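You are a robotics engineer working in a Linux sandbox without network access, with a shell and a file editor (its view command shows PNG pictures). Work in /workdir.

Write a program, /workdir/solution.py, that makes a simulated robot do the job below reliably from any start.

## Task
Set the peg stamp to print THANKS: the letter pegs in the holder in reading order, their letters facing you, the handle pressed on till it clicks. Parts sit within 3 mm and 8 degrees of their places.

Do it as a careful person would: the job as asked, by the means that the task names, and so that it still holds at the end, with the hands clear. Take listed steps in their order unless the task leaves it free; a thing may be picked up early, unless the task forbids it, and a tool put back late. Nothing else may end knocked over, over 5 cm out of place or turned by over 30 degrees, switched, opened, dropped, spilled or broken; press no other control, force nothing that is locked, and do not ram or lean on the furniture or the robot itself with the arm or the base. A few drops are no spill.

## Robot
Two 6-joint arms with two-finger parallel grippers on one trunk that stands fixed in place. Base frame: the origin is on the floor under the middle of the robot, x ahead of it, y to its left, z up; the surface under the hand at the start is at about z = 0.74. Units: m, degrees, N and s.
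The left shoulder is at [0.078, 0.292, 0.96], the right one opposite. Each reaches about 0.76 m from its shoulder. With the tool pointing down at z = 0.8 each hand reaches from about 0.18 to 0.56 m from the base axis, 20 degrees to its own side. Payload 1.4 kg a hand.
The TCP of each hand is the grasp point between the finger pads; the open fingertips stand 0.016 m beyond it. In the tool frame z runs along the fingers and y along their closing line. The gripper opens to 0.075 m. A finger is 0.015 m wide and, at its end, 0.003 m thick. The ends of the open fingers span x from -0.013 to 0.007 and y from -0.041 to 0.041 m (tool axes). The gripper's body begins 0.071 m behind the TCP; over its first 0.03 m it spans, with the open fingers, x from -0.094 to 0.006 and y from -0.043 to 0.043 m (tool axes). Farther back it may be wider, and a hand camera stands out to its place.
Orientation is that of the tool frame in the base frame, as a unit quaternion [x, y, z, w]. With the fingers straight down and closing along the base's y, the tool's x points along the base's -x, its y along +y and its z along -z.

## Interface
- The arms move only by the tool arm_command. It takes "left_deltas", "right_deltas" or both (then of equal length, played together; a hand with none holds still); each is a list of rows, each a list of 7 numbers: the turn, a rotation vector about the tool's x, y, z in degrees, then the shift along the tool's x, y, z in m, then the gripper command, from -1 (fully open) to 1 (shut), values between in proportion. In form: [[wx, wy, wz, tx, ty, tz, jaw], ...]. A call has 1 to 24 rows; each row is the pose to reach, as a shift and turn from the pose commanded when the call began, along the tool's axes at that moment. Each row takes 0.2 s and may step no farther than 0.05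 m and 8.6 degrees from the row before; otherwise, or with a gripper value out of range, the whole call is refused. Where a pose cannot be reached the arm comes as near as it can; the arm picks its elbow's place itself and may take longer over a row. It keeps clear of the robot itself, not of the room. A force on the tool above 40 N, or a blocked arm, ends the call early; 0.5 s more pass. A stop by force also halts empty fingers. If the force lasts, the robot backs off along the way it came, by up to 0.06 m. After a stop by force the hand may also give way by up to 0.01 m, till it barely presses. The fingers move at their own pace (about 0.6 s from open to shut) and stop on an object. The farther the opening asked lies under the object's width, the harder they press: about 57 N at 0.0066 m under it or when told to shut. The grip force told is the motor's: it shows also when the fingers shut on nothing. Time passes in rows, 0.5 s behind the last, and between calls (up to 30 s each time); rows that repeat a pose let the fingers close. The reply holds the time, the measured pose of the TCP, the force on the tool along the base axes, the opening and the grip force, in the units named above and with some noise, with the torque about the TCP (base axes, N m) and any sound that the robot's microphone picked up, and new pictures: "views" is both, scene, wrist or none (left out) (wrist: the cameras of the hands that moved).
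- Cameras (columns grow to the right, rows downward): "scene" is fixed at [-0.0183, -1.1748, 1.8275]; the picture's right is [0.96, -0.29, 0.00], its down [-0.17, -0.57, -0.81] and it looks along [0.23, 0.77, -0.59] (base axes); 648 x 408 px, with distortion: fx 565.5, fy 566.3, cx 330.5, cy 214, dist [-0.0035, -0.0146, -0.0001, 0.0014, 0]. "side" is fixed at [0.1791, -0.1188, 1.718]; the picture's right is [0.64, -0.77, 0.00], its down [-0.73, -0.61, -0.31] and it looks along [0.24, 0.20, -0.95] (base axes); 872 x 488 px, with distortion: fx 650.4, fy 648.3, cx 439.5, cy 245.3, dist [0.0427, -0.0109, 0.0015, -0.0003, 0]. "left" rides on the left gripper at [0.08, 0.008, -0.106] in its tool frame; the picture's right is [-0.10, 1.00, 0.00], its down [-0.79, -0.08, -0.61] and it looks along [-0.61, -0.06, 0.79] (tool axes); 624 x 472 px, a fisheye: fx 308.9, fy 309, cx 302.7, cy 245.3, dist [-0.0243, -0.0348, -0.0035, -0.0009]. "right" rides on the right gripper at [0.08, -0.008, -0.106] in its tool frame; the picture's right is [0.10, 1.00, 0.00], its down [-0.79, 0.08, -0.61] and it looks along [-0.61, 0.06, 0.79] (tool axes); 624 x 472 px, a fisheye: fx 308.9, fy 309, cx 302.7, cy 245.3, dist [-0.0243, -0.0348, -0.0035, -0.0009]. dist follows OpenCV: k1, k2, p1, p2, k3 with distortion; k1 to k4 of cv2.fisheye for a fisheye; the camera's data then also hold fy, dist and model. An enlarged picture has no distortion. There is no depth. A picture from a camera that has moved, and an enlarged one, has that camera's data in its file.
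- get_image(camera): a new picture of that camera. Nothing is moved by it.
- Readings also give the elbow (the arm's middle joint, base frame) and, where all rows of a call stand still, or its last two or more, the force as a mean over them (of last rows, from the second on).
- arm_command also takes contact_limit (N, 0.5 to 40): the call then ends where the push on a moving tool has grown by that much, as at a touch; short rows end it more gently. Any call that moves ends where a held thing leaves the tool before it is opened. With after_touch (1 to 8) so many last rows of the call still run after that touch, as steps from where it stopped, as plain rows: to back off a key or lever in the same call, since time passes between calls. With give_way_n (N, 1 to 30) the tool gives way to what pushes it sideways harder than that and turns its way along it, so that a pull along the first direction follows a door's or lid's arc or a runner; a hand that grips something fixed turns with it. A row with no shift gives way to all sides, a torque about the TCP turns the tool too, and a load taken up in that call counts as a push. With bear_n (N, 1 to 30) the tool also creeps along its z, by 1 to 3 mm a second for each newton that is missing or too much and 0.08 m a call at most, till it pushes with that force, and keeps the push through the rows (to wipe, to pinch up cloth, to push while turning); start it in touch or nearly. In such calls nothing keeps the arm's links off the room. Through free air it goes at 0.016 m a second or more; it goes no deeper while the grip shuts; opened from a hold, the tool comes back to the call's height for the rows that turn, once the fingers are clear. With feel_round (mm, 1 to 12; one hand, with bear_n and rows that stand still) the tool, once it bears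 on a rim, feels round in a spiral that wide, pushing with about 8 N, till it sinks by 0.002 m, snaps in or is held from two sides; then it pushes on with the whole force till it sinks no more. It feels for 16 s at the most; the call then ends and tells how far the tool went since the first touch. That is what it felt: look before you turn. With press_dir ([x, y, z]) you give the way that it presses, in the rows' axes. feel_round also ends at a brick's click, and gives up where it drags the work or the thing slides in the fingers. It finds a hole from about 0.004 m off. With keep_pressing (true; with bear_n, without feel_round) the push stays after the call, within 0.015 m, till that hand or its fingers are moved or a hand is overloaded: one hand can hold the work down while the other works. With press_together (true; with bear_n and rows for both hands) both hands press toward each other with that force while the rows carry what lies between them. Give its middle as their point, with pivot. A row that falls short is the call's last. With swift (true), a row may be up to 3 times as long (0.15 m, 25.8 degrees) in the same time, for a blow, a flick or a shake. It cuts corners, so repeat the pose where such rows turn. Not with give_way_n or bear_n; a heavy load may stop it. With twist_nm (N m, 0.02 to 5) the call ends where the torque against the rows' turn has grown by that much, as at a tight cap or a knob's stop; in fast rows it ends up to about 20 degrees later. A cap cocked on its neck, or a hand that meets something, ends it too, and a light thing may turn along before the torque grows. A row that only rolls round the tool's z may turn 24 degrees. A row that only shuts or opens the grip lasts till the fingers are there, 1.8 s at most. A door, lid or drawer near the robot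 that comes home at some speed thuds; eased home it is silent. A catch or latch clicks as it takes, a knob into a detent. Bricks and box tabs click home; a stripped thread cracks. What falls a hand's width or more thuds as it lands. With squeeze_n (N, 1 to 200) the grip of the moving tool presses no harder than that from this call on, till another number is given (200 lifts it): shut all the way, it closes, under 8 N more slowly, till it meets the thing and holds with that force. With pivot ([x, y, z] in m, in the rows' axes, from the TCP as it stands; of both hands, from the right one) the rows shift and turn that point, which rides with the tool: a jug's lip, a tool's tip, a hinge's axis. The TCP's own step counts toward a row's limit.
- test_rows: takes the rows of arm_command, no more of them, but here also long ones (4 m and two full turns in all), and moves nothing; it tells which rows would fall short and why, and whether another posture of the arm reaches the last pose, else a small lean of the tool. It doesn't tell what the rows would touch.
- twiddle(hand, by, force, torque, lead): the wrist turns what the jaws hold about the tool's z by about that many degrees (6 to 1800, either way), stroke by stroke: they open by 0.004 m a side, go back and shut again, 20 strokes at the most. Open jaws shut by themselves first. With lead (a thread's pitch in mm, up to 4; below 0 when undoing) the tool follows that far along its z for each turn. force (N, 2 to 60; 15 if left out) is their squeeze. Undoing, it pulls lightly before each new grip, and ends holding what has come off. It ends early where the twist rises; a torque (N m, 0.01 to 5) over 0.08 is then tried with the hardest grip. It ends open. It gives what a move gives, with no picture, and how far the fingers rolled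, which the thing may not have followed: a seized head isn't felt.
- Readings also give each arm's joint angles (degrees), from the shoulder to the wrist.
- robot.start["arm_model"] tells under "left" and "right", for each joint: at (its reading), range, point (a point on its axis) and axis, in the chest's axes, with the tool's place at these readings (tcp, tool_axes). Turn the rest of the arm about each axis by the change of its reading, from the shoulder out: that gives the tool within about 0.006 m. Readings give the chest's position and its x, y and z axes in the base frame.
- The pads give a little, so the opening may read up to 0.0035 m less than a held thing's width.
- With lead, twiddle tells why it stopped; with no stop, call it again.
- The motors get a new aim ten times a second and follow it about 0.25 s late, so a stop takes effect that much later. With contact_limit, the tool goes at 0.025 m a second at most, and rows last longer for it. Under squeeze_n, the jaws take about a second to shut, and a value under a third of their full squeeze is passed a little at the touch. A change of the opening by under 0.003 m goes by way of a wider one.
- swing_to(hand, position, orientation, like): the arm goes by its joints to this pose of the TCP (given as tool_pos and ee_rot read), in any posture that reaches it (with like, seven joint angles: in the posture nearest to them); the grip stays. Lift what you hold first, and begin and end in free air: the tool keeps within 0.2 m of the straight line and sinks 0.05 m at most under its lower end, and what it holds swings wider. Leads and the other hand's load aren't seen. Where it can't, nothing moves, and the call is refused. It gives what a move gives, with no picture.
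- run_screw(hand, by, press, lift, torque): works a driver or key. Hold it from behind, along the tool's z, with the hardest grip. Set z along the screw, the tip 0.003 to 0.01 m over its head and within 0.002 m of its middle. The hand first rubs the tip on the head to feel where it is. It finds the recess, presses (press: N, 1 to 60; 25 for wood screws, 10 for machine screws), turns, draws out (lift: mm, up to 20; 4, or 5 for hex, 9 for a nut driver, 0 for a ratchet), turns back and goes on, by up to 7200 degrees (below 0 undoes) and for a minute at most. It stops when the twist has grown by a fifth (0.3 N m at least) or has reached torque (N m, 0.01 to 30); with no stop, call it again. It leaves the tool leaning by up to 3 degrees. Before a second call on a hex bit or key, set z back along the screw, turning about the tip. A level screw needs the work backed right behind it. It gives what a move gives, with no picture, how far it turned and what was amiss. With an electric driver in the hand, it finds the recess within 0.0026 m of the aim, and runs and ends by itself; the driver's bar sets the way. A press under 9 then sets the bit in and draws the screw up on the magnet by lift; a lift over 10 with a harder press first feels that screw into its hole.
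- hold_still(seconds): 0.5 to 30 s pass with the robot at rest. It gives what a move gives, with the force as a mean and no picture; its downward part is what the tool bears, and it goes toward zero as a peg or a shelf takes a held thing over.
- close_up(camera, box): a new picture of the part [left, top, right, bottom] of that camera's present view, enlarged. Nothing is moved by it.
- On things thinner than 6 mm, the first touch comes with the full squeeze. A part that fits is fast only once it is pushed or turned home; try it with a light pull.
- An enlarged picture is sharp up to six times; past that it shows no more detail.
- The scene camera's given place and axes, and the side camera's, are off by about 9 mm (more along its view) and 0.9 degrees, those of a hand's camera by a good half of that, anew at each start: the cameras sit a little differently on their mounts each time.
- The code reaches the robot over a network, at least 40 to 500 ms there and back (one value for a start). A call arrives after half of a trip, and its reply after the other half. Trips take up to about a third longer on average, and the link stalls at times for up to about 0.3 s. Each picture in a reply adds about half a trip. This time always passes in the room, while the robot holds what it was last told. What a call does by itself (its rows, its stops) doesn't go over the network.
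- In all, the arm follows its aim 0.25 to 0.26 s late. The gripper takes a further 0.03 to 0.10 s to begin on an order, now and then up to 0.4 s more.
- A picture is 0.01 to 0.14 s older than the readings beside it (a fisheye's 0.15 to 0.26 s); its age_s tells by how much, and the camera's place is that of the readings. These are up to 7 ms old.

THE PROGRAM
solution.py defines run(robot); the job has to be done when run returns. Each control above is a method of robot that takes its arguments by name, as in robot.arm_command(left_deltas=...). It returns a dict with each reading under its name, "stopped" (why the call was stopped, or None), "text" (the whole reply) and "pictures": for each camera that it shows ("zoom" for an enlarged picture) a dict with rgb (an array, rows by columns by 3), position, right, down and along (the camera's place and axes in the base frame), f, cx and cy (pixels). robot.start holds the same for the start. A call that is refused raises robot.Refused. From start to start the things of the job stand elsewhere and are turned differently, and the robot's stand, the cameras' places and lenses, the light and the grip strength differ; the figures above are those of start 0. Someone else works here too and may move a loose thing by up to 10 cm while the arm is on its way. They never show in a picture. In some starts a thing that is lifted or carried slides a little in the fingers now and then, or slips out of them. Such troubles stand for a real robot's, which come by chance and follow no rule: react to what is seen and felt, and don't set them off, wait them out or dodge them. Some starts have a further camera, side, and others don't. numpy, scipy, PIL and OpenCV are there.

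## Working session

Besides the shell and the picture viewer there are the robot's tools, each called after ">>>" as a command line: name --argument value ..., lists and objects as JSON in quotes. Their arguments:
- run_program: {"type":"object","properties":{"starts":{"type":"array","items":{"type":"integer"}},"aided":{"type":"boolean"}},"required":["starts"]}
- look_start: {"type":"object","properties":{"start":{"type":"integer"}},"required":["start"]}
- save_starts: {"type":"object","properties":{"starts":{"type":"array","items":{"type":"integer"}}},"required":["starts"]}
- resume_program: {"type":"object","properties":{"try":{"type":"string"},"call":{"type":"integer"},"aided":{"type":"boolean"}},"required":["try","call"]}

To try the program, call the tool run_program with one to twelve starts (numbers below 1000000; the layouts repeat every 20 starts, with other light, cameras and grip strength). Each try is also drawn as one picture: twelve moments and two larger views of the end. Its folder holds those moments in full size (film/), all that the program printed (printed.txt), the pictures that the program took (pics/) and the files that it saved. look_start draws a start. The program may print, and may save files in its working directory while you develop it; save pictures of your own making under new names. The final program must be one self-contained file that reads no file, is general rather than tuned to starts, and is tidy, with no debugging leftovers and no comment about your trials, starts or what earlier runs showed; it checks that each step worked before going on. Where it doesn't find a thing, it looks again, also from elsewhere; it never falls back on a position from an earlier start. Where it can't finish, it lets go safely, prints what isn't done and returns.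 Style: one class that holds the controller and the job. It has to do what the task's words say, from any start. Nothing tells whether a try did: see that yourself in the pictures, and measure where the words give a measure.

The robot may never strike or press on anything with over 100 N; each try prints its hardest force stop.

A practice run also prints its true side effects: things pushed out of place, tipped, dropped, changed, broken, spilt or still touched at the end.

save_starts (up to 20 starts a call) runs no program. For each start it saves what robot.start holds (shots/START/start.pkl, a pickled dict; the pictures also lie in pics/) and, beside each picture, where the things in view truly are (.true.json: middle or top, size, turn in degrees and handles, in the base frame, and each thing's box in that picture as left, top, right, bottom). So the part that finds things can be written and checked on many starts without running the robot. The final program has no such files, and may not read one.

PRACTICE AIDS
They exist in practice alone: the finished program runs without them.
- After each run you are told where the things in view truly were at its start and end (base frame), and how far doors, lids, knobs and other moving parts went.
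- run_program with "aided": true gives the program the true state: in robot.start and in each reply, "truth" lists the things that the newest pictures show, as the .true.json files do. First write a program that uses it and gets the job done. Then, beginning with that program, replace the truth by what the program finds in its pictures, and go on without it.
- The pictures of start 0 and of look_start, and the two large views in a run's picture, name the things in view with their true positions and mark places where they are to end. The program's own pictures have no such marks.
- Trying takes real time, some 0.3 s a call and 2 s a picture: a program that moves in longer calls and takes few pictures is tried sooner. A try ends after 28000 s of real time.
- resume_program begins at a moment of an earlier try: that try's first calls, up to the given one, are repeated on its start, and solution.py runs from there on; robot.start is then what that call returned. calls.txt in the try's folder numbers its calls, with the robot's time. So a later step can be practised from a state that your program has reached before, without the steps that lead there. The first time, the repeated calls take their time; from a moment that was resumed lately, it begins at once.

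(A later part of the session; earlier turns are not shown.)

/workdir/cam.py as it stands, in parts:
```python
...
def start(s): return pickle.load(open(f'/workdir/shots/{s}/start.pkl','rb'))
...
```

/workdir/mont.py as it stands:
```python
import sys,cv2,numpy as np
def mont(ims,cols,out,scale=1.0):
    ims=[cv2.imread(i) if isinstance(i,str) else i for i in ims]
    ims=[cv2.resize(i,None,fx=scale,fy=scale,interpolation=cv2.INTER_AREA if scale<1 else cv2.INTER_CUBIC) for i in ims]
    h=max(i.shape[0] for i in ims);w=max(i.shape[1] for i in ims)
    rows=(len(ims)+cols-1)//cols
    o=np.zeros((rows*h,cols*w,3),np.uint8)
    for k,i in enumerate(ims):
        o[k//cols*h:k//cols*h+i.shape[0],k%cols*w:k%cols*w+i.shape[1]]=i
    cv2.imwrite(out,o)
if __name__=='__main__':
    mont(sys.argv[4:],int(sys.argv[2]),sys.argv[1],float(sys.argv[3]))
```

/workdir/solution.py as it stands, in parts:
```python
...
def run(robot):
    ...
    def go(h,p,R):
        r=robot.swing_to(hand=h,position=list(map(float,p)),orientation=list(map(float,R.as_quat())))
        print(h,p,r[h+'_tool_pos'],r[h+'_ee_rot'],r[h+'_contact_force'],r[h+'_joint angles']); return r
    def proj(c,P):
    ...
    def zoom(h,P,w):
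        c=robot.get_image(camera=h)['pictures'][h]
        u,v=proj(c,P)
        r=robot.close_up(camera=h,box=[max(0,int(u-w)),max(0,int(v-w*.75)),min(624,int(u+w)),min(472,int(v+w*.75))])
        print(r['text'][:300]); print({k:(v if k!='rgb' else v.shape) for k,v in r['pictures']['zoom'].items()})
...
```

>>> run_program --starts '[5]' --aided true

```text
start 5: the program ran to its end; ended at 7 s after 23 calls; force stops 0; side effects: none; picture: runs/005_start5/film.png
truly, at the start (base frame, m): letter peg middle [0.407, 0.013, 0.761], turned -67.0 degrees; letter peg middle [0.586, -0.098, 0.761], turned -143.0 degrees; letter peg middle [0.342, -0.131, 0.761], turned 68.0 degrees; letter peg middle [0.314, 0.046, 0.761], turned 102.0 degrees; letter peg middle [0.361, -0.033, 0.761], turned -168.0 degrees; letter peg middle [0.32, 0.084, 0.761], turned 32.0 degrees; stamp handle middle [0.314, 0.241, 0.753], turned -90.0 degrees; peg holder middle [0.475, 0.065, 0.758], turned -90.0 degrees; letter rack middle [0.475, 0.25, 0.75], turned -90.0 degrees; handle rest middle [0.575, 0.065, 0.749], turned -90.0 degrees; letter rack middle [0.475, -0.12, 0.75], turned -90.0 degrees; dispenser rod middle [0.572, -0.391, 0.766], turned -57.0 degrees; rod rest middle [0.6, -0.395, 0.753], turned -90.0 degrees; rod knob middle [0.626, -0.436, 0.764], turned 87.0 degrees; pink postal box right inner wall middle [0.423, 0.468, 0.741], turned to 0.0 degrees (shut 90.0, open 0.0); pink postal box right wall top middle [0.423, 0.494, 0.741], turned to 0.0 degrees (shut 90.0, open 0.0)
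truly, at the end (base frame, m): letter peg middle [0.407, 0.013, 0.761], turned -67.0 degrees; letter peg middle [0.586, -0.098, 0.761], turned -143.0 degrees; letter peg middle [0.342, -0.131, 0.761], turned 68.0 degrees; letter peg middle [0.314, 0.046, 0.761], turned 102.0 degrees; letter peg middle [0.361, -0.033, 0.761], turned -168.0 degrees; letter peg middle [0.32, 0.084, 0.761], turned 32.0 degrees; stamp handle middle [0.314, 0.241, 0.753], turned -90.0 degrees; peg holder middle [0.475, 0.065, 0.758], turned -90.0 degrees; letter rack middle [0.475, 0.25, 0.75], turned -90.0 degrees; handle rest middle [0.575, 0.065, 0.749], turned -90.0 degrees; letter rack middle [0.475, -0.12, 0.75], turned -90.0 degrees; pink postal box right inner wall middle [0.423, 0.468, 0.741], turned to 0.0 degrees (shut 90.0, open 0.0); pink postal box right wall top middle [0.423, 0.494, 0.741], turned to 0.0 degrees (shut 90.0, open 0.0); dispenser rod middle [0.572, -0.391, 0.766], turned -57.0 degrees; pink postal box right front ear middle [0.347, 0.524, 0.741], turned to -0.0 degrees (shut 90.0, open 0.0); pink postal box right outer wall middle [0.423, 0.52, 0.741], turned to 0.0 degrees (shut 90.0, open 0.0)
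truly, parts that move: pink postal box right inner wall turns from 90 (shut) to 0 (open) degrees: 0 at the start, 0 to 0 on the way, 0 at the end; pink postal box right wall top turns from 90 (shut) to 0 (open) degrees: 0 at the start, 0 to 0 on the way, 0 at the end; pink postal box right front ear turns from 90 (shut) to 0 (open) degrees: -0 at the start, -0 to -0 on the way, -0 at the end; pink postal box right outer wall turns from 90 (shut) to 0 (open) degrees: 0 at the start, 0 to 0 on the way, 0 at the end; pink postal box right back ear turns from 90 (shut) to 0 (open) degrees: 0 at the start, 0 to 0 on the way, 0 at the end
es; it has an f, cx and cy of its own
{'position': array([0.3525, 0.1085, 0.942 ]), 'right': array([0.1007, 0.9948, 0.0098]), 'down': array([ 0.6681, -0.0749,  0.7404]), 'along': array([ 0.7372, -0.068 , -0.6722]), 'f': 583.2, 'cx': 445.1, 'cy': 474.9, 'age_s': 0.22, 'rgb': (624, 624, 3)}
5.77 times; it has an f, cx and cy of its own
{'position': array([0.3525, 0.1085, 0.942 ]), 'right': array([0.1008, 0.9948, 0.0096]), 'down': array([ 0.668 , -0.0748,  0.7405]), 'along': array([ 0.7373, -0.0683, -0.6721]), 'f': 1783.5, 'cx': 64.9, 'cy': 747.1, 'age_s': 0.205, 'rgb': (624, 624, 3)}
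left [0.52, 0.1, 0.83] [0.5188, 0.0986, 0.8318] [0.001, 0.985, -0.002, 0.172] [-11.5, 4.4, -0.4] [24.3, 48.9, 0.0, 68.7, 44.1, 97.9, 23.0]
0.82 times; it has an f, cx and cy of its own
{'position': array([0.4081, 0.1069, 0.905 ]), 'right': array([0.0927, 0.9952, 0.0292]), 'down': array([ 0.5316, -0.0743,  0.8437]), 'along': array([ 0.8419, -0.0627, -0.5359]), 'f': 254.2, 'cx': 545.1, 'cy': 545.1, 'age_s': 0.227, 'rgb': (624, 624, 3)}
4.87 times; it has an f, cx and cy of its own
{'position': array([0.408 , 0.1069, 0.9051]), 'right': array([0.0926, 0.9952, 0.0291]), 'down': array([ 0.5314, -0.0741,  0.8438]), 'along': array([ 0.842 , -0.0627, -0.5357]), 'f': 1505.1, 'cx': 45.8, 'cy': 1319.1, 'age_s': 0.226, 'rgb': (624, 624, 3)}
left [0.53, 0.12, 0.93] [0.5326, 0.1201, 0.935] [-0.006, 0.922, -0.004, 0.388] [5.0, -0.8, 1.0] [25.0, 24.6, 0.0, 93.7, 18.9, 107.4, 18.8]
0.71 times; it has an f, cx and cy of its own
{'position': array([0.3993, 0.1283, 0.9502]), 'right': array([0.064 , 0.996 , 0.0622]), 'down': array([ 0.1203, -0.0696,  0.9902]), 'along': array([ 0.9907, -0.0559, -0.1243]), 'f': 218.6, 'cx': 468.6, 'cy': 468.6, 'age_s': 0.214, 'rgb': (624, 624, 3)}
left [0.33, 0.14, 0.85] [0.3314, 0.1406, 0.8498] [0.0, 0.955, 0.001, 0.298] [3.7, -3.5, -0.8] [36.9, 1.3, 0.0, 138.3, 11.5, 110.1, 31.7]
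3.44 times; it has an f, cx and cy of its own
{'position': array([0.2043, 0.1484, 0.8911]), 'right': array([0.0803, 0.9951, 0.0571]), 'down': array([ 0.2991, -0.0788,  0.951 ]), 'along': array([ 0.9509, -0.0593, -0.304 ]), 'f': 1062.3, 'cx': 587.0, 'cy': 436.6, 'age_s': 0.211, 'rgb': (624, 624, 3)}
1.88 times; it has an f, cx and cy of its own
{'position': array([0.2042, 0.1484, 0.8911]), 'right': array([0.0805, 0.9951, 0.0573]), 'down': array([ 0.2994, -0.079 ,  0.9509]), 'along': array([ 0.9507, -0.0594, -0.3043]), 'f': 580.7, 'cx': 748.4, 'cy': 720.2, 'age_s': 0.21, 'rgb': (624, 624, 3)}
```

```bash
cd /workdir; ls runs/005_start5 runs/005_start5/*/ | tr '\n' ' '; cat runs/005_start5/calls.txt | head -30; head -c 1800 runs/005_start5/printed.txt; python3 mont.py v/a.png 3 1 runs/005_start5/pics/*zoom*.png
```

```text
runs/005_start5: calls.txt film film.png pics printed.txt solution.py  runs/005_start5/film/: 00_0s.png 01_0s.png 02_0s.png 03_5s.png 04_5s.png 05_5s.png 06_5s.png 07_5s.png 08_5s.png 09_7s.png 10_7s.png 11_7s.png  runs/005_start5/pics/: 000_left.json 000_left.png 000_right.json 000_right.png 000_scene.json 000_scene.png 000_side.json 000_side.png 002_left.json 002_left.png 003_zoom.json 003_zoom.png 004_left.json 004_left.png 005_zoom.json 005_zoom.png 007_left.json 007_left.png 008_zoom.json 008_zoom.png 009_left.json 009_left.png 010_zoom.json 010_zoom.png 012_left.json 012_left.png 013_zoom.json 013_zoom.png 014_left.json 014_left.png 015_zoom.json 015_zoom.png 018_left.json 018_left.png 019_zoom.json 019_zoom.png 021_left.json 021_left.png 022_zoom.json 022_zoom.png 023_left.json 023_left.png 024_zoom.json 024_zoom.png 1 1.1 s swing_to
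2 1.1 s get_image
3 1.2 s close_up
4 1.4 s get_image
5 1.4 s close_up
6 2.7 s swing_to
7 2.8 s get_image
8 2.9 s close_up
9 3.0 s get_image
10 3.1 s close_up
11 4.0 s swing_to
12 4.0 s get_image
13 4.1 s close_up
14 4.2 s get_image
15 4.3 s close_up
16 5.4 s swing_to
17 5.5 s get_image
18 5.6 s close_up
19 6.9 s swing_to
20 7.0 s get_image
21 7.1 s close_up
22 7.2 s get_image
23 7.3 s close_up
['Refused', 'start']
left [0.33, 0.24, 0.85] [0.3331, 0.2387, 0.8514] [-0.001, 1.0, 0.0, 0.006] [5.2, 1.3, -0.3] [11.0, 17.2, 0.0, 114.9, 47.1, 90.1, 11.0]
0.83 times; it has an f, cx and cy of its own
{'position': array([0.2513, 0.2478, 0.9562]), 'right': array([ 9.120e-02,  9.958e-01, -6.000e-04]), 'down': array([ 0.7826, -0.0713,  0.6184]), 'along': array([ 0.6158, -0.0569, -0.7858]), 'f': 257.5, 'cx': 314.4, 'cy': 500.4, 'age_s': 0.217, 'rgb': (624, 624, 3)}
4.90 times; it has an f, cx and cy of its own
{'position': array([0.251 , 0.2473, 0.9562]), 'right': array([9.340e-02, 9.957e-01, 2.000e-04]), 'down': array([ 0.7833, -0.0737,  0.6172]), 'along': array([ 0.6145, -0.0576, -0.7868]), 'f': 1513.6, 'cx': -237.3, 'cy': 847.0, 'age_s': 0.226, 'rgb': (624, 624, 3)}
left [0.45, 0.1, 0.85] [0.4495, 0.0997, 0.8515] [0.002, 0.996, -0.004, 0.087] [-7.7, 5.3, -0.5] [26.3, 41.3, 0.0, 76.8, 52.7, 94.0, 25.7]
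1.89 times; it has an f, cx and cy of its own
{'position': array([0.3525, 0.1085, 0.942 ]), 'right': array([0.1007, 0.9948, 0.0098]), 'down': array([ 0.6681, -0.0749,  0.7404]), 'along': array([ 0.7372, -0.068 , -0.6722]), 'f': 583.2, 'cx': 445.1, 'cy': 474.9, 'age_s': 0.22, 'rgb': (624, 624, 3)}
5.77 times; it has an f, cx and cy of its own
{'position': array([0.3525, 0.1085, 0.942 ]), 'right': array([0.1008, 0.9948, 0.0096]), 'down': array([ 0.668 , -0.0748,  0.7405]), 'along': array([ 0.7373, -0.0683, -0.6721]), 'f': 1783.5, 'cx': 64.9, 'cy': 747.1, 'age_s': 0.205, 'rgb': (624, 624, 3)}
left [0.52, 0.1, 0.83] [0.5188, 0.0986, 0.8318] [0.001, 0.985, -0.002, 0.172] [-11.5, 4.4, -0.4] [24.3, 48.9, 0.0, 68.7, 44.1, 97.9, 23.0]
0.82 times; it has an f, cx and cy of its own
{'position': array([0.4081, 0.1069, 0.905 ]), 'right': array([0.0927, 0.9952, 0.0292]), 'down': array([
```

View /workdir/v/a.png

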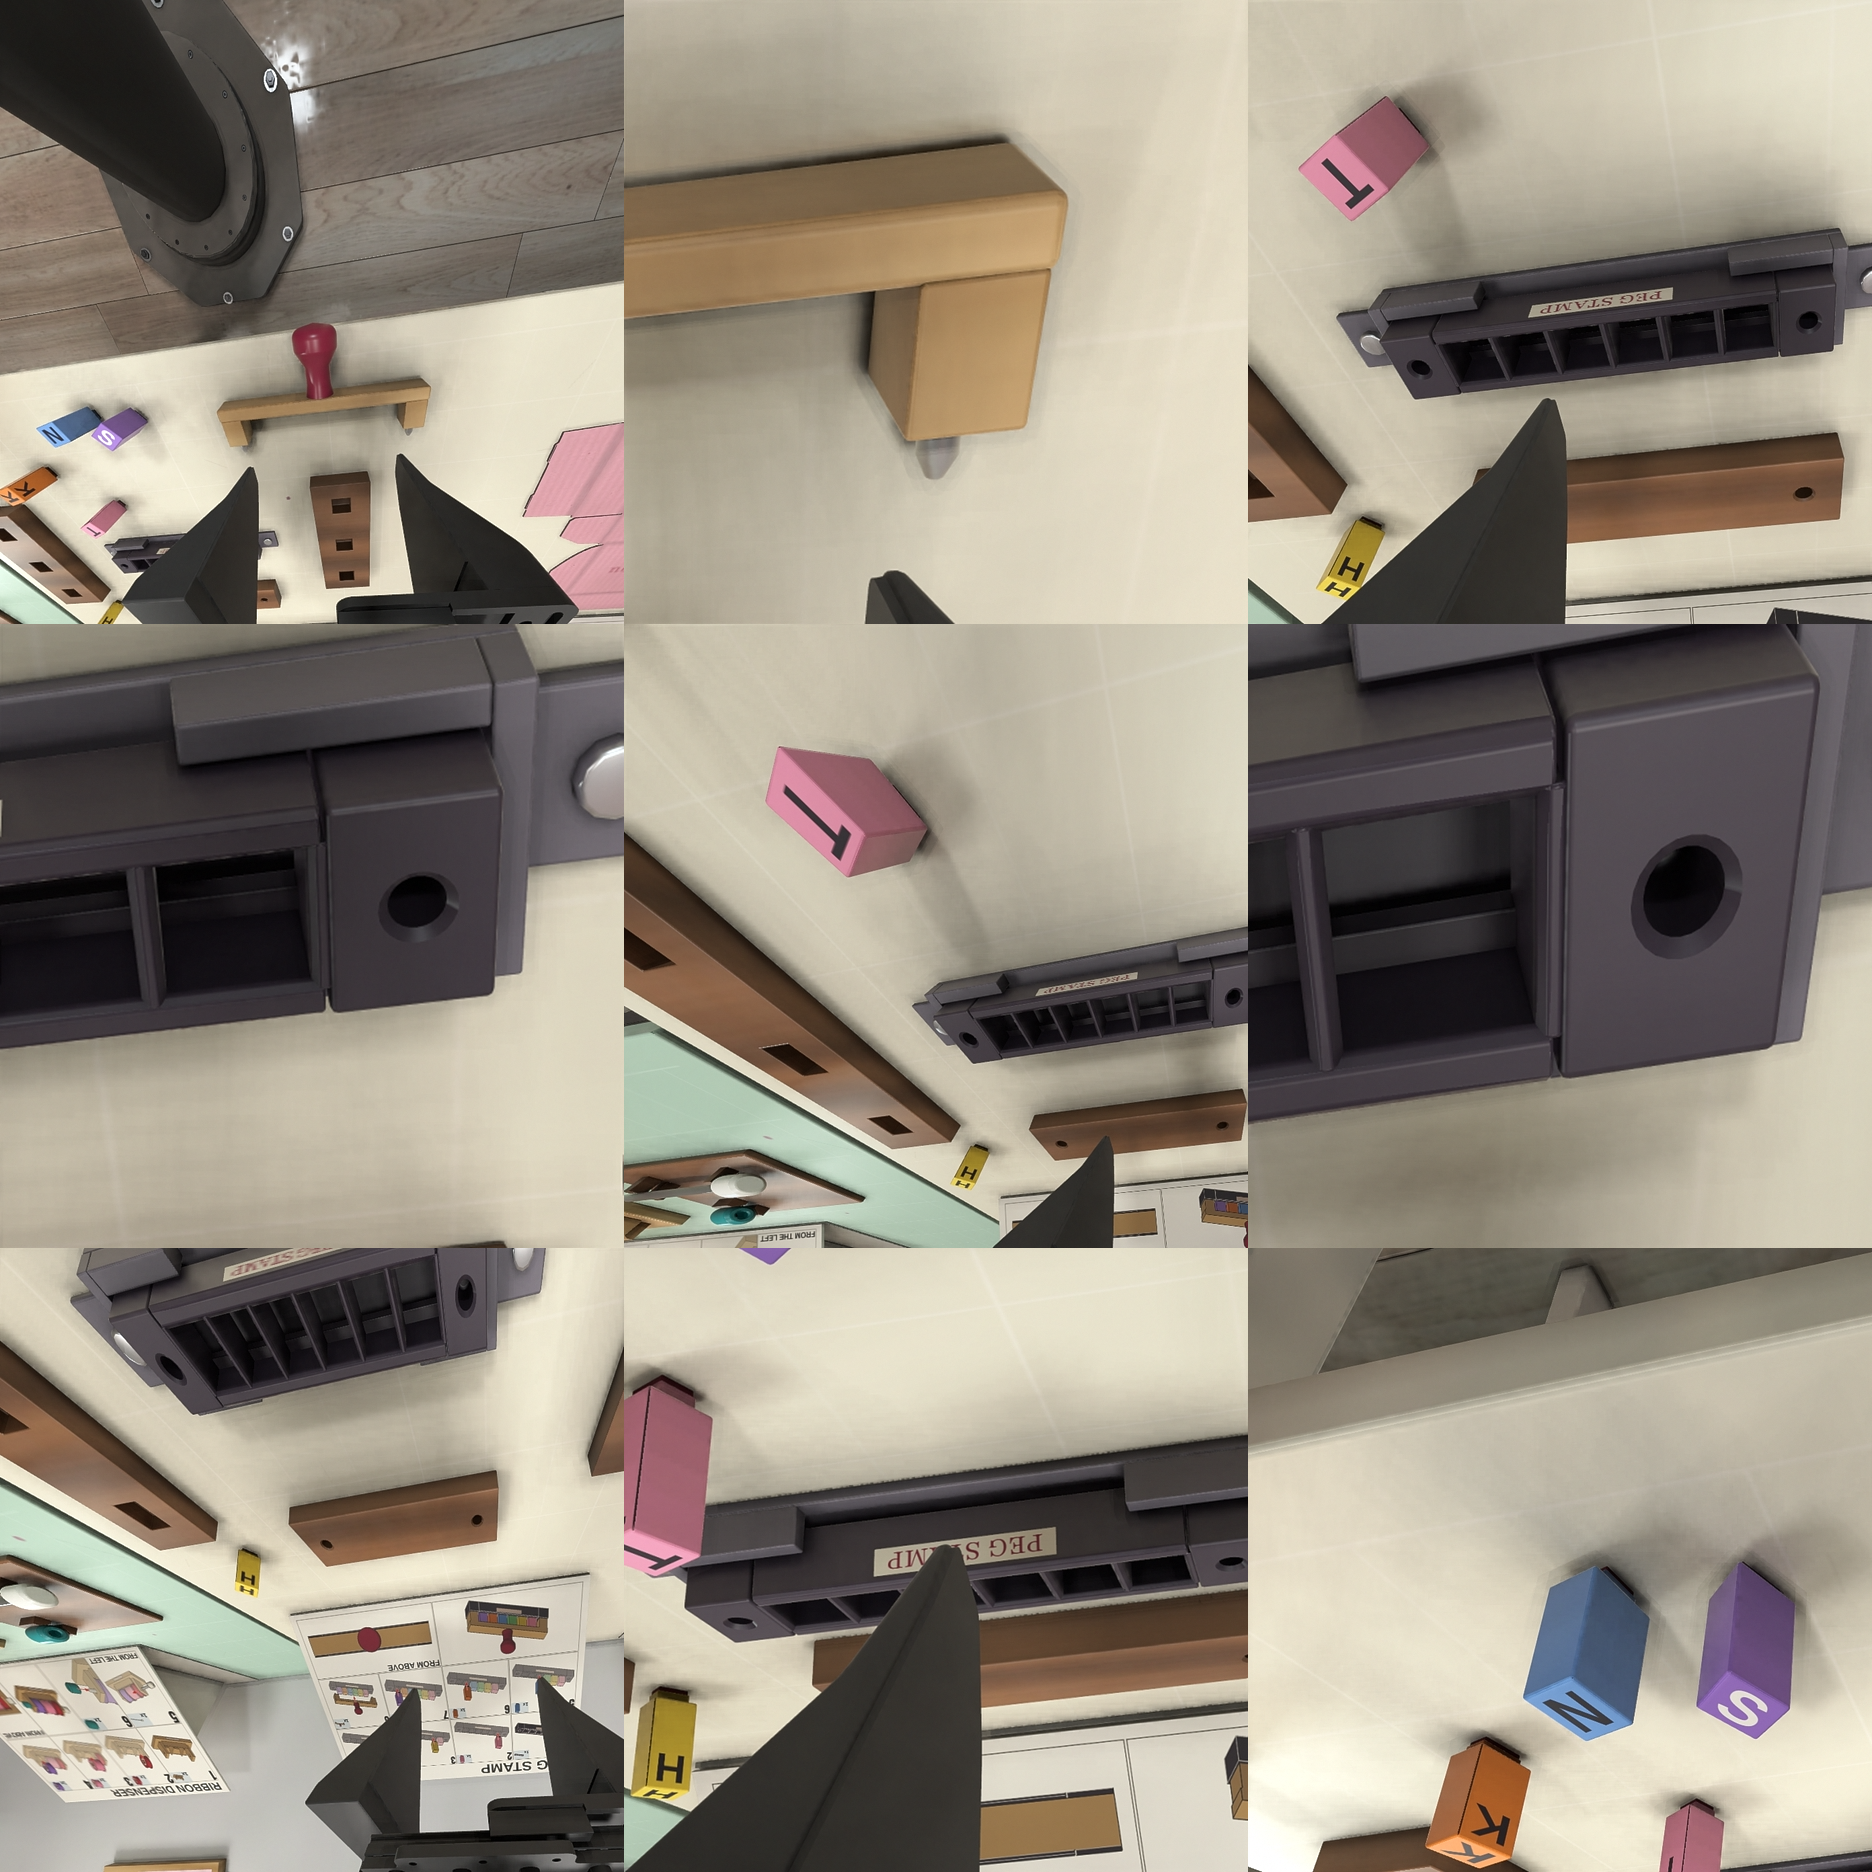

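```bash
cd /workdir; mkdir -p src; cat > src/kin0.py <<'E'
import numpy as np, cv2, pickle, time
from scipy.spatial.transform import Rotation as Rot
SIDE={'left':1.0,'right':-1.0}
Q_LOW=np.radians([-148,-88,2,-88,2,-118]);Q_HIGH=np.radians([173,118,175,88,178,118])
def rot(axis,a):
    a=np.asarray(a,float);i,j=(axis+1)%3,(axis+2)%3
    T=np.zeros(a.shape+(4,4));T[...,axis,axis]=T[...,3,3]=1
    T[...,i,i]=T[...,j,j]=np.cos(a);T[...,j,i]=np.sin(a);T[...,i,j]=-np.sin(a)
    return T
def shift(x,y=None,z=None):
    v=np.asarray(x,float) if y is None else np.stack(np.broadcast_arrays(x,y,z),-1).astype(float)
    T=np.broadcast_to(np.eye(4),v.shape[:-1]+(4,4)).copy();T[...,:3,3]=v
    return T
def inv(T):
    o=np.zeros_like(T);R=np.swapaxes(T[...,:3,:3],-1,-2);o[...,:3,:3]=R;o[...,3,3]=1
    o[...,:3,3]=-(R@T[...,:3,3:])[...,0];return o
DOWN=np.diag([-1.,1,-1,1])
def frames(h,q):
    s=SIDE[h];q=np.asarray(q,float)
    a=shift(.06,.3*s,.96)@rot(2,-s*q[...,0])
    b=a@shift(.02,0,0)@rot(1,q[...,1])
    c=b@shift(0,0,.264)@rot(1,q[...,2]-np.pi/2)
    d=c@shift(.245,0,.06)@rot(1,q[...,3]-np.pi/2)
    e=d@shift(0,0,-.074)@rot(0,s*(q[...,4]-np.pi/2))
    f=e@rot(2,s*q[...,5])
    return a,b,c,d,e,f,f@shift(-.044,0,-.1663)@DOWN
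def fk(h,q): return frames(h,q)[-1]
def ik(h,T):
    s=SIDE[h];F=T@inv(shift(-.044,0,-.1663)@DOWN)
    w=F[...,:3,3]-[.06,.3*s,.96];yaw=np.arctan2(w[...,1],w[...,0])
    R=(rot(2,-yaw)@F)[...,:3,:3]
    pitch=np.arctan2(R[...,0,2],R[...,2,2]);side=-np.arcsin(np.clip(R[...,1,2],-1,1));roll=np.arctan2(R[...,1,0],R[...,1,1])
    x=np.hypot(w[...,0],w[...,1])-.02+.074*np.sin(pitch);z=w[...,2]+.074*np.cos(pitch)
    l1,l2,off=.264,np.hypot(.245,.06),np.arctan2(.06,.245)
    c=(x*x+z*z-l1*l1-l2*l2)/(2*l1*l2);b=np.arccos(np.clip(c,-1,1))
    q2=np.arctan2(x,z)-np.arctan2(l2*np.sin(b),l1+l2*np.cos(b));q3=b+off
    q=np.stack([-s*yaw,q2,q3,pitch-q2-q3+np.pi,s*side+np.pi/2,s*roll],-1)
    m=np.minimum(np.minimum(q-Q_LOW,Q_HIGH-q).min(-1),np.where(c<1,b,-1)-np.radians(10))
    return q,m
def pose(p,R):
    T=np.eye(4);T[:3,:3]=R;T[:3,3]=p;return T
def tool(r,h): return pose(r[h+'_tool_pos'],Rot.from_quat(r[h+'_ee_rot']).as_matrix())
def joints(r,h): return np.radians(np.array(r[h+'_joint angles'])[[0,1,3,4,5,6]])
def campose(c):
    R=np.array([c['right'],c['down'],c['along']]).T;u,_,v=np.linalg.svd(R);return pose(c['position'],u@v)
def proj(c,P):
    x,y,z=np.moveaxis(np.asarray(P,float),-1,0);fy=c.get('fy',c['f']);d=c.get('dist')
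    if c.get('model')=='fisheye':
        r=np.hypot(x,y)+1e-12;th=np.arctan2(r,z)
        td=th*(1+d[0]*th**2+d[1]*th**4+d[2]*th**6+d[3]*th**8);a=x/r*td;b=y/r*td
    else: a=x/z;b=y/z
    return np.stack([c['cx']+c['f']*a,c['cy']+fy*b],-1)
def app(T,P): return np.asarray(P,float)@np.swapaxes(T[...,:3,:3],-1,-2)+T[...,None,:3,3] if np.ndim(P)>1 else (T[...,:3,:3]@np.asarray(P,float))+T[...,:3,3]
def aim(p,yaw=0,pitch=0,roll=0):
    return shift(p)@rot(2,np.radians(yaw))@rot(1,-np.radians(pitch))@rot(2,np.radians(roll))@DOWN
class Dev:
    def __init__(s,robot):
        s.r=robot;s.log=[('start',{},robot.start)];s.last=robot.start
        s.cmd={h:tool(robot.start,h) for h in SIDE};s.jaw={h:-1. for h in SIDE}
        s.lens={h:robot.start['pictures'][h] for h in SIDE}
        s.mount={h:inv(tool(robot.start,h))@campose(s.lens[h]) for h in SIDE}
    def call(s,n,**k):
        r=getattr(s.r,n)(**k);s.log.append((n,k,r))
        if 'left_tool_pos' in r: s.last=r
        if r.get('stopped'): print('STOP',r['stopped'])
        return r
    def rows(s,h,Ts,jaw=None,**k):
        if jaw is not None:s.jaw[h]=jaw
        for i in range(0,len(Ts),18):
            D=inv(s.cmd[h])@np.array(Ts[i:i+18])
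            rows=np.c_[Rot.from_matrix(D[:,:3,:3]).as_rotvec(degrees=True),D[:,:3,3],np.full(len(D),s.jaw[h])]
            r=s.call('arm_command',**{h+'_deltas':rows.tolist()},**k);s.cmd[h]=np.array(Ts[i:i+18])[-1]
        return r
    def move(s,h,T,line=False,hold=2,step=.04,**k):
        t=np.linspace(0,1,300)
        if line:
            A=s.cmd[h];w=Rot.from_matrix(A[:3,:3].T@T[:3,:3]).as_rotvec();P=shift(A[:3,3]+t[:,None]*(T[:3,3]-A[:3,3]));P[:,:3,:3]=A[:3,:3]@Rot.from_rotvec(t[:,None]*w).as_matrix()
        else:
            a,b=ik(h,s.cmd[h])[0],ik(h,T)[0];P=fk(h,a+t[:,None]*(b-a))
        D=inv(P[:-1])@P[1:];c=np.r_[0,np.cumsum(np.maximum(np.linalg.norm(D[:,:3,3],axis=1)/step,Rot.from_matrix(D[:,:3,:3]).magnitude()/np.radians(7.5)))]
        n=max(1,int(np.ceil(c[-1])));i=np.minimum(np.searchsorted(c,np.linspace(0,c[-1],n+1)[1:]-1e-9),299);i[-1]=299
        return s.rows(h,list(P[i])+[T]*hold,**k)
    def zoom(s,h,P):
        uv=proj(s.lens[h],app(inv(tool(s.last,h)@s.mount[h]),P));a=uv.min(0);b=uv.max(0)
        box=[int(np.clip(a[0],0,600)),int(np.clip(a[1],0,450)),int(np.clip(b[0],20,624)),int(np.clip(b[1],20,472))]
        return s.call('close_up',camera=h,box=box)
    def save(s): pickle.dump(s.log,open('log.pkl','wb'))
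def corners(c,half): return np.array(c)+np.array([[i,j,k] for i in(-1,1) for j in(-1,1) for k in(-1,1)])*half
E
python3 - <<'E'
import sys;sys.path.insert(0,'src')
from kin0 import *
from cam import start
np.set_printoptions(precision=4,suppress=True,linewidth=200)
for s in (0,5):
  st=start(s)
  for h in SIDE:
    q=joints(st,h);print((inv(fk(h,q))@tool(st,h))[:3].ravel());print(np.degrees(ik(h,tool(st,h))[0]),np.degrees(q))
    print((inv(tool(st,h))@campose(st['pictures'][h]))[:3].ravel())
q=np.radians([20,30,100,40,120,-60])
for h in SIDE:
    print(np.degrees(ik(h,fk(h,q))[0]))
    import kin;print(kin.Arm(st,h).fk(q)[0],fk(h,q)[:3,3])
for s in range(20):
    st=start(s);c=st['pictures']['left'];print(s,c['f'],c['fy'],c['cx'],c['cy'],c['dist'],c['rgb'].shape,(inv(tool(st,'left'))@campose(c))[:3,3],st['pictures']['side']['position'],st['pictures']['scene']['position'])
E
cat > e1.py <<'E'
def run(robot):
    d=Dev(robot);rng=np.random.default_rng(int(abs(robot.start['left_tool_pos'][0])*1e4))
    hc=np.array([t for t in robot.start['truth'] if t['name']=='peg holder'][0]['centre'])
    park={h:aim([.27,.42*SIDE[h],.98],20*SIDE[h]) for h in SIDE}
    for h in SIDE: d.move(h,park[h])
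    for h in SIDE:
        n=0
        while n<22:
            T=aim(hc+rng.uniform([-.2,-.15,.11],[.03,.15,.22]),rng.uniform(-120,120),rng.uniform(0,45),rng.uniform(-150,150))
            q,m=ik(h,T)
            if m<.08:continue
            C=T@d.mount[h];p=app(inv(C),hc);dist=np.linalg.norm(p)
            if p[2]/dist<.8 or p[1]/dist>-.1 or dist>.33 or C[2,3]<.9 or C[0,3]>hc[0]+.08:continue
            a=ik(h,d.cmd[h])[0];P=fk(h,a+np.linspace(0,1,20)[:,None]*(q-a))
            if P[:,2,3].min()<.86 or P[:,0,3].max()>hc[0]+.06 or (P@d.mount[h])[:,0,3].max()>hc[0]+.12:continue
            d.move(h,T,hold=3,views='wrist');d.zoom(h,corners(hc,[.03,.11,.02]));n+=1
        d.move(h,park[h])
    d.save()
E
cat src/kin0.py e1.py > solution.py
```

```text
[ 1.     -0.      0.0002  0.      0.      1.      0.0013 -0.     -0.0002 -0.0013  1.      0.0002]
[25.0402  6.025  89.0154 85.0013 90.36   25.0403] [25.   6.  89.  85.  90.3 25. ]
[-0.0955 -0.7878 -0.6084  0.0795  0.9954 -0.0742 -0.0602  0.0076  0.0023 -0.6114  0.7913 -0.106 ]
[ 1.      0.0008  0.0011  0.     -0.0008  1.     -0.0003  0.0001 -0.0011  0.0003  1.      0.0004]
[34.6051 22.1704 81.2016 76.8872 90.378  34.2622] [34.6 22.1 81.2 76.9 90.4 34.3]
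[ 0.0978 -0.7873 -0.6088  0.0807  0.9952  0.0779  0.0592 -0.007   0.0008 -0.6117  0.7911 -0.1057]
[ 1.     -0.0002  0.0003  0.0004  0.0002  1.     -0.0017  0.0001 -0.0003  0.0017  1.     -0.0001]
[30.5815 14.7745 90.6394 74.3532 89.6052 30.4678] [30.6 14.9 90.5 74.4 89.7 30.5]
[-0.096  -0.7872 -0.6091  0.0796  0.9954 -0.0769 -0.0575  0.0076 -0.0016 -0.6118  0.791  -0.1061]
[ 1.      0.002   0.002  -0.0004 -0.002   1.      0.0008  0.0001 -0.002  -0.0009  1.      0.0001]
[-28.9208   4.7659  97.1713  77.9857  90.6123 -29.0358] [-29.    4.6  97.3  77.9  90.6 -29. ]
[ 0.0985 -0.7863 -0.6099  0.079   0.9951  0.0781  0.06   -0.0066  0.0005 -0.6128  0.7902 -0.1058]
[ 20.  30. 100.  40. 120. -60.]
[0.4669 0.2756 0.8774] [0.4673 0.2754 0.8773]
[ 20.  30. 100.  40. 120. -60.]
[ 0.4672 -0.2751  0.8774] [ 0.4673 -0.2754  0.8773]
0 308.9 309.0 302.7 245.3 [-0.0243 -0.0348 -0.0035 -0.0009] (472, 624, 3) [ 0.0795  0.0076 -0.106 ] [ 0.1791 -0.1188  1.718 ] [-0.0183 -1.1748  1.8275]
1 308.9 309.0 302.7 245.3 [-0.0243 -0.0348 -0.0035 -0.0009] (472, 624, 3) [ 0.077   0.0078 -0.1023] [ 0.1033 -0.1509  1.6769] [-0.0463  0.9623  1.6373]
2 308.9 309.0 302.7 245.3 [-0.0243 -0.0348 -0.0035 -0.0009] (472, 624, 3) [ 0.0795  0.0079 -0.1059] [ 0.0896 -0.1901  2.0459] [ 0.6938 -0.5339  1.5025]
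3 308.9 309.0 302.7 245.3 [-0.0243 -0.0348 -0.0035 -0.0009] (472, 624, 3) [ 0.0791  0.008  -0.1057] [ 0.2167 -0.1708  1.7479] [ 0.2515 -0.737   1.3553]
4 308.9 309.0 302.7 245.3 [-0.0243 -0.0348 -0.0035 -0.0009] (472, 624, 3) [ 0.0796  0.0076 -0.1057] [0.1592 0.2088 1.6689] [0.7439 0.4918 1.5449]
5 308.9 309.0 302.7 245.3 [-0.0243 -0.0348 -0.0035 -0.0009] (472, 624, 3) [ 0.0796  0.0076 -0.1061] [ 0.1373 -0.292   1.7368] [ 0.6373 -0.6314  1.5287]
6 308.9 309.0 302.7 245.3 [-0.0243 -0.0348 -0.0035 -0.0009] (472, 624, 3) [ 0.0793  0.0081 -0.1061] [ 0.04   -0.1206  2.0231] [ 0.596  -0.4322  1.4925]
7 308.9 309.0 302.7 245.3 [-0.0243 -0.0348 -0.0035 -0.0009] (472, 624, 3) [ 0.0796  0.0076 -0.1056] [0.4846 0.0154 1.6989] [0.059  0.6983 1.392 ]
8 308.9 309.0 302.7 245.3 [-0.0243 -0.0348 -0.0035 -0.0009] (472, 624, 3) [ 0.0799  0.0077 -0.1058] [-0.0807 -0.2993  1.997 ] [0.6276 0.5832 1.3752]
9 308.9 309.0 302.7 245.3 [-0.0243 -0.0348 -0.0035 -0.0009] (472, 624, 3) [ 0.0796  0.0077 -0.106 ] [0.1329 0.0157 1.7769] [0.4012 1.1368 2.0955]
10 308.9 309.0 302.7 245.3 [-0.0243 -0.0348 -0.0035 -0.0009] (472, 624, 3) [ 0.0793  0.0079 -0.1059] [ 0.0595 -0.2521  1.726 ] [ 0.712  -0.8256  1.7348]
11 308.9 309.0 302.7 245.3 [-0.0243 -0.0348 -0.0035 -0.0009] (472, 624, 3) [ 0.0798  0.0076 -0.1058] [ 0.1129 -0.1047  1.6567] [-0.1307 -1.2104  1.8266]
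12 308.9 309.0 302.7 245.3 [-0.0243 -0.0348 -0.0035 -0.0009] (472, 624, 3) [ 0.0799  0.0079 -0.1056] [ 0.5969 -0.1194  1.6681] [ 0.1893 -0.5336  1.4622]
13 308.9 309.0 302.7 245.3 [-0.0243 -0.0348 -0.0035 -0.0009] (472, 624, 3) [ 0.0791  0.0079 -0.106 ] [0.3503 0.1477 1.6972] [ 0.348  -0.5115  1.2996]
14 308.9 309.0 302.7 245.3 [-0.0243 -0.0348 -0.0035 -0.0009] (472, 624, 3) [ 0.0797  0.0078 -0.1058] [ 0.2987 -0.112   1.7213] [-0.0339  1.1153  2.0102]
15 308.9 309.0 302.7 245.3 [-0.0243 -0.0348 -0.0035 -0.0009] (472, 624, 3) [ 0.0795  0.0082 -0.106 ] [ 0.1198 -0.0722  1.7343] [0.2517 0.811  1.3553]
16 308.9 309.0 302.7 245.3 [-0.0243 -0.0348 -0.0035 -0.0009] (472, 624, 3) [ 0.0797  0.0077 -0.1059] [0.1536 0.1272 1.7105] [-0.0707  0.9453  1.523 ]
17 308.9 309.0 302.7 245.3 [-0.0243 -0.0348 -0.0035 -0.0009] (472, 624, 3) [ 0.0796  0.0081 -0.1059] [ 0.0691 -0.8581  1.5371] [ 0.6889 -0.5121  1.3547]
18 308.9 309.0 302.7 245.3 [-0.0243 -0.0348 -0.0035 -0.0009] (472, 624, 3) [ 0.0791  0.0076 -0.1062] [0.3549 0.0421 1.7536] [0.2837 0.5903 1.4887]
19 308.9 309.0 302.7 245.3 [-0.0243 -0.0348 -0.0035 -0.0009] (472, 624, 3) [ 0.0793  0.0078 -0.1062] [ 0.1485 -0.1726  1.6642] [0.1953 1.0503 1.5175]
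```

>>> run_program --starts '[5,9,17]' --aided true

```text
start 5: the program ran to its end; ended at 197 s after 111 calls; force stops 0; side effects: none; picture: runs/006_start5/film.png
truly, at the start (base frame, m): letter peg middle [0.407, 0.013, 0.761], turned -67.0 degrees; letter peg middle [0.586, -0.098, 0.761], turned -143.0 degrees; letter peg middle [0.342, -0.131, 0.761], turned 68.0 degrees; letter peg middle [0.314, 0.046, 0.761], turned 102.0 degrees; letter peg middle [0.361, -0.033, 0.761], turned -168.0 degrees; letter peg middle [0.32, 0.084, 0.761], turned 32.0 degrees; stamp handle middle [0.314, 0.241, 0.753], turned -90.0 degrees; peg holder middle [0.475, 0.065, 0.758], turned -90.0 degrees; letter rack middle [0.475, 0.25, 0.75], turned -90.0 degrees; handle rest middle [0.575, 0.065, 0.749], turned -90.0 degrees; letter rack middle [0.475, -0.12, 0.75], turned -90.0 degrees; dispenser rod middle [0.572, -0.391, 0.766], turned -57.0 degrees; rod rest middle [0.6, -0.395, 0.753], turned -90.0 degrees; rod knob middle [0.626, -0.436, 0.764], turned 87.0 degrees; pink postal box right inner wall middle [0.423, 0.468, 0.741], turned to 0.0 degrees (shut 90.0, open 0.0); pink postal box right wall top middle [0.423, 0.494, 0.741], turned to 0.0 degrees (shut 90.0, open 0.0)
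truly, at the end (base frame, m): letter peg middle [0.407, 0.013, 0.761], turned -67.0 degrees; letter peg middle [0.586, -0.098, 0.761], turned -143.0 degrees; letter peg middle [0.342, -0.131, 0.761], turned 68.0 degrees; letter peg middle [0.314, 0.046, 0.761], turned 102.0 degrees; letter peg middle [0.361, -0.033, 0.761], turned -168.0 degrees; letter peg middle [0.32, 0.084, 0.761], turned 32.0 degrees; stamp handle middle [0.314, 0.241, 0.753], turned -90.0 degrees; pink postal box right front ear middle [0.347, 0.524, 0.741], turned to -0.0 degrees (shut 90.0, open 0.0); pink postal box right inner wall middle [0.423, 0.468, 0.741], turned to 0.0 degrees (shut 90.0, open 0.0); pink postal box right wall top middle [0.423, 0.494, 0.741], turned to 0.0 degrees (shut 90.0, open 0.0); pink postal box right outer wall middle [0.423, 0.52, 0.741], turned to 0.0 degrees (shut 90.0, open 0.0); pink postal box front wall middle [0.346, 0.635, 0.741], turned to 0.0 degrees (shut 90.0, open 0.0); pink postal box right back ear middle [0.499, 0.524, 0.741], turned to 0.0 degrees (shut 90.0, open 0.0); letter rack middle [0.475, 0.25, 0.75], turned -90.0 degrees; pink postal box middle [0.423, 0.635, 0.741], turned -90.0 degrees; dispenser rod middle [0.572, -0.391, 0.766], turned -57.0 degrees
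truly, parts that move: pink postal box right inner wall turns from 90 (shut) to 0 (open) degrees: 0 at the start, 0 to 0 on the way, 0 at the end; pink postal box right wall top turns from 90 (shut) to 0 (open) degrees: 0 at the start, 0 to 0 on the way, 0 at the end; pink postal box right front ear turns from 90 (shut) to 0 (open) degrees: -0 at the start, -0 to -0 on the way, -0 at the end; pink postal box right outer wall turns from 90 (shut) to 0 (open) degrees: 0 at the start, 0 to 0 on the way, 0 at the end; pink postal box front wall turns from 90 (shut) to 0 (open) degrees: 0 at the start, 0 to 0 on the way, 0 at the end; pink postal box right back ear turns from 90 (shut) to 0 (open) degrees: 0 at the start, 0 to 0 on the way, 0 at the end

start 9: the program ran to its end; ended at 220 s after 113 calls; force stops 0; side effects: none; picture: runs/006_start9/film.png
truly, at the start (base frame, m): letter peg middle [0.397, 0.32, 0.761], turned -113.0 degrees; letter peg middle [0.306, -0.051, 0.761], turned 77.0 degrees; letter peg middle [0.534, 0.044, 0.761], turned -25.0 degrees; letter peg middle [0.274, 0.057, 0.761], turned 138.0 degrees; letter peg middle [0.269, -0.021, 0.761], turned -83.0 degrees; letter peg middle [0.337, 0.321, 0.761], turned -20.0 degrees; stamp handle middle [0.497, -0.193, 0.753], turned 87.0 degrees; letter rack middle [0.375, 0.2, 0.75], turned -90.0 degrees; letter rack middle [0.375, -0.17, 0.75], turned -90.0 degrees; peg holder middle [0.375, 0.015, 0.758], turned -90.0 degrees; handle rest middle [0.475, 0.015, 0.749], turned -90.0 degrees; pink postal box right inner wall middle [0.323, 0.418, 0.741], turned to 0.0 degrees (shut 90.0, open 0.0); pink postal box right wall top middle [0.323, 0.444, 0.741], turned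 to 0.0 degrees (shut 90.0, open 0.0); pink postal box right outer wall middle [0.323, 0.47, 0.741], turned to 0.0 degrees (shut 90.0, open 0.0); pink postal box right back ear middle [0.399, 0.474, 0.741], turned to 0.0 degrees (shut 90.0, open 0.0); pink postal box right front ear middle [0.247, 0.474, 0.741], turned to -0.0 degrees (shut 90.0, open 0.0)
truly, at the end (base frame, m): letter peg middle [0.397, 0.32, 0.761], turned -113.0 degrees; letter peg middle [0.306, -0.051, 0.761], turned 77.0 degrees; letter peg middle [0.534, 0.044, 0.761], turned -25.0 degrees; letter peg middle [0.274, 0.057, 0.761], turned 138.0 degrees; letter peg middle [0.269, -0.021, 0.761], turned -83.0 degrees; letter peg middle [0.337, 0.321, 0.761], turned -20.0 degrees; stamp handle middle [0.497, -0.193, 0.753], turned 87.0 degrees; pink postal box right inner wall middle [0.323, 0.418, 0.741], turned to 0.0 degrees (shut 90.0, open 0.0); pink postal box right wall top middle [0.323, 0.444, 0.741], turned to 0.0 degrees (shut 90.0, open 0.0); pink postal box right front ear middle [0.247, 0.474, 0.741], turned to -0.0 degrees (shut 90.0, open 0.0); pink postal box right outer wall middle [0.323, 0.47, 0.741], turned to 0.0 degrees (shut 90.0, open 0.0); pink postal box right back ear middle [0.399, 0.474, 0.741], turned to 0.0 degrees (shut 90.0, open 0.0); pink postal box front wall middle [0.246, 0.585, 0.741], turned to 0.0 degrees (shut 90.0, open 0.0); dispenser rod middle [0.472, -0.441, 0.766], turned -57.0 degrees; pink postal box middle [0.323, 0.585, 0.741], turned -90.0 degrees; pink postal box back wall middle [0.401, 0.585, 0.741], turned to -0.0 degrees (shut 90.0, open 0.0)
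truly, parts that move: pink postal box right inner wall turns from 90 (shut) to 0 (open) degrees: 0 at the start, 0 to 0 on the way, 0 at the end; pink postal box right wall top turns from 90 (shut) to 0 (open) degrees: 0 at the start, 0 to 0 on the way, 0 at the end; pink postal box right outer wall turns from 90 (shut) to 0 (open) degrees: 0 at the start, 0 to 0 on the way, 0 at the end; pink postal box right back ear turns from 90 (shut) to 0 (open) degrees: 0 at the start, 0 to 0 on the way, 0 at the end; pink postal box right front ear turns from 90 (shut) to 0 (open) degrees: -0 at the start, -0 to -0 on the way, -0 at the end; pink postal box front wall turns from 90 (shut) to 0 (open) degrees: 0 at the start, 0 to 0 on the way, 0 at the end; pink postal box back wall turns from 90 (shut) to 0 (open) degrees: -0 at the start, -0 to -0 on the way, -0 at the end

start 17: the program ran to its end; ended at 209 s after 100 calls; force stops 0; side effects: none; picture: runs/006_start17/film.png
truly, at the start (base frame, m): letter peg middle [0.395, 0.296, 0.761], turned -92.0 degrees; letter peg middle [0.577, -0.129, 0.761], turned -66.0 degrees; letter peg middle [0.32, -0.08, 0.761], turned -5.0 degrees; letter peg middle [0.362, -0.005, 0.761], turned 155.0 degrees; letter peg middle [0.336, 0.117, 0.761], turned 163.0 degrees; letter peg middle [0.556, 0.132, 0.761], turned 97.0 degrees; stamp handle middle [0.547, 0.264, 0.753], turned 125.0 degrees; letter rack middle [0.425, 0.2, 0.75], turned -90.0 degrees; peg holder middle [0.425, 0.015, 0.758], turned -90.0 degrees; pink postal box right inner wall middle [0.373, 0.418, 0.741], turned to 0.0 degrees (shut 90.0, open 0.0); pink postal box right wall top middle [0.373, 0.444, 0.741], turned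 to 0.0 degrees (shut 90.0, open 0.0); pink postal box right outer wall middle [0.373, 0.47, 0.741], turned to 0.0 degrees (shut 90.0, open 0.0); pink postal box right front ear middle [0.297, 0.474, 0.741], turned to -0.0 degrees (shut 90.0, open 0.0); letter rack middle [0.425, -0.17, 0.75], turned -90.0 degrees; pink postal box right back ear middle [0.449, 0.474, 0.741], turned to 0.0 degrees (shut 90.0, open 0.0); handle rest middle [0.525, 0.015, 0.749], turned -90.0 degrees
truly, at the end (base frame, m): letter peg middle [0.395, 0.296, 0.761], turned -92.0 degrees; letter peg middle [0.577, -0.129, 0.761], turned -66.0 degrees; letter peg middle [0.32, -0.08, 0.761], turned -5.0 degrees; letter peg middle [0.362, -0.005, 0.761], turned 155.0 degrees; letter peg middle [0.336, 0.117, 0.761], turned 163.0 degrees; letter peg middle [0.556, 0.132, 0.761], turned 97.0 degrees; stamp handle middle [0.547, 0.264, 0.753], turned 125.0 degrees; pink postal box right front ear middle [0.297, 0.474, 0.741], turned to -0.0 degrees (shut 90.0, open 0.0); pink postal box right inner wall middle [0.373, 0.418, 0.741], turned to 0.0 degrees (shut 90.0, open 0.0); pink postal box right wall top middle [0.373, 0.444, 0.741], turned to 0.0 degrees (shut 90.0, open 0.0); pink postal box right outer wall middle [0.373, 0.47, 0.741], turned to 0.0 degrees (shut 90.0, open 0.0); pink postal box front wall middle [0.296, 0.585, 0.741], turned to 0.0 degrees (shut 90.0, open 0.0); pink postal box right back ear middle [0.449, 0.474, 0.741], turned to 0.0 degrees (shut 90.0, open 0.0); pink postal box middle [0.373, 0.585, 0.741], turned -90.0 degrees; dispenser rod middle [0.522, -0.441, 0.766], turned -57.0 degrees; pink postal box back wall middle [0.45, 0.585, 0.741], turned to -0.0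 degrees (shut 90.0, open 0.0)
truly, parts that move: pink postal box right inner wall turns from 90 (shut) to 0 (open) degrees: 0 at the start, 0 to 0 on the way, 0 at the end; pink postal box right wall top turns from 90 (shut) to 0 (open) degrees: 0 at the start, 0 to 0 on the way, 0 at the end; pink postal box right outer wall turns from 90 (shut) to 0 (open) degrees: 0 at the start, 0 to 0 on the way, 0 at the end; pink postal box right front ear turns from 90 (shut) to 0 (open) degrees: -0 at the start, -0 to -0 on the way, -0 at the end; pink postal box right back ear turns from 90 (shut) to 0 (open) degrees: 0 at the start, 0 to 0 on the way, 0 at the end; pink postal box front wall turns from 90 (shut) to 0 (open) degrees: 0 at the start, 0 to 0 on the way, 0 at the end; pink postal box back wall turns from 90 (shut) to 0 (open) degrees: -0 at the start, -0 to -0 on the way, -0 at the end
```

```bash
cd /workdir; ls runs/006_start5 | tr '\n' ' '; cat runs/006_start5/printed.txt | head; python3 - <<'E'
import sys;sys.path.insert(0,'src')
from kin0 import *
from mont import mont
L=pickle.load(open('runs/006_start5/log.pkl','rb'))
print(L[-2][2]['text']);print(L[-2][2].keys())
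Z=[(i,r['pictures']['zoom']) for i,(n,k,r) in enumerate(L) if n=='close_up']
print([k for k in L[Z[0][0]][2]])
ims=[]
for i,z in Z[:44:2][:20]:
    im=z['rgb'][...,::-1].copy();cv2.putText(im,f"{i} {z['f']:.0f}",(5,40),0,1.3,(255,0,255),3);ims.append(im)
mont(ims,5,'v/a.png',.5)
E
```

```text
calls.txt film film.png log.pkl pics printed.txt solution.py clock: 194.4
left_tool_pos: [0.2714, 0.4199, 0.9799]
left_ee_rot: [-0.173, 0.985, 0.002, 0.001]
left_contact_force: [0.6, -0.1, 0.2]
left_torque: [0.01, -0.02, -0.01]
left_gripper_width: 0.075
left_grip_force: 0.1
left_joint angles: [-28.0, 2.9, 0.0, 101.6, 75.3, 90.1, -8.1]
left_elbow: [0.0865, 0.3165, 1.2261]
right_tool_pos: [0.3722, -0.3808, 0.9703]
right_ee_rot: [-0.196, 0.978, -0.069, 0.035]
right_contact_force: [4.3, -0.4, 1.3]
right_torque: [-0.05, 0.03, 0.06]
right_gripper_width: 0.0747
right_grip_force: 0.0
right_joint angles: [-7.3, 12.9, 0.0, 92.5, 68.2, 96.2, -30.3]
right_elbow: [0.1378, -0.3088, 1.2175]
right joints allow a turn about the tool's z of: [150.0, -90.0]
chest position: [-0.0002, 0.0001, 0.96]
chest axes: [[1.0, 0.0, 0.0], [0.0, 1.0, 0.0], [0.0, 0.0, 1.0]]
dict_keys(['stopped', 'text', 'clock', 'left_tool_pos', 'left_ee_rot', 'left_contact_force', 'left_torque', 'left_gripper_width', 'left_grip_force', 'left_joint angles', 'left_elbow', 'right_tool_pos', 'right_ee_rot', 'right_contact_force', 'right_torque', 'right_gripper_width', 'right_grip_force', 'right_joint angles', 'right_elbow', "right joints allow a turn about the tool's z of", 'chest position', 'chest axes', 'truth', 'pictures'])
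['stopped', 'text', '3.65 times; it has an f, cx and cy of its own', 'truth', 'pictures']
```

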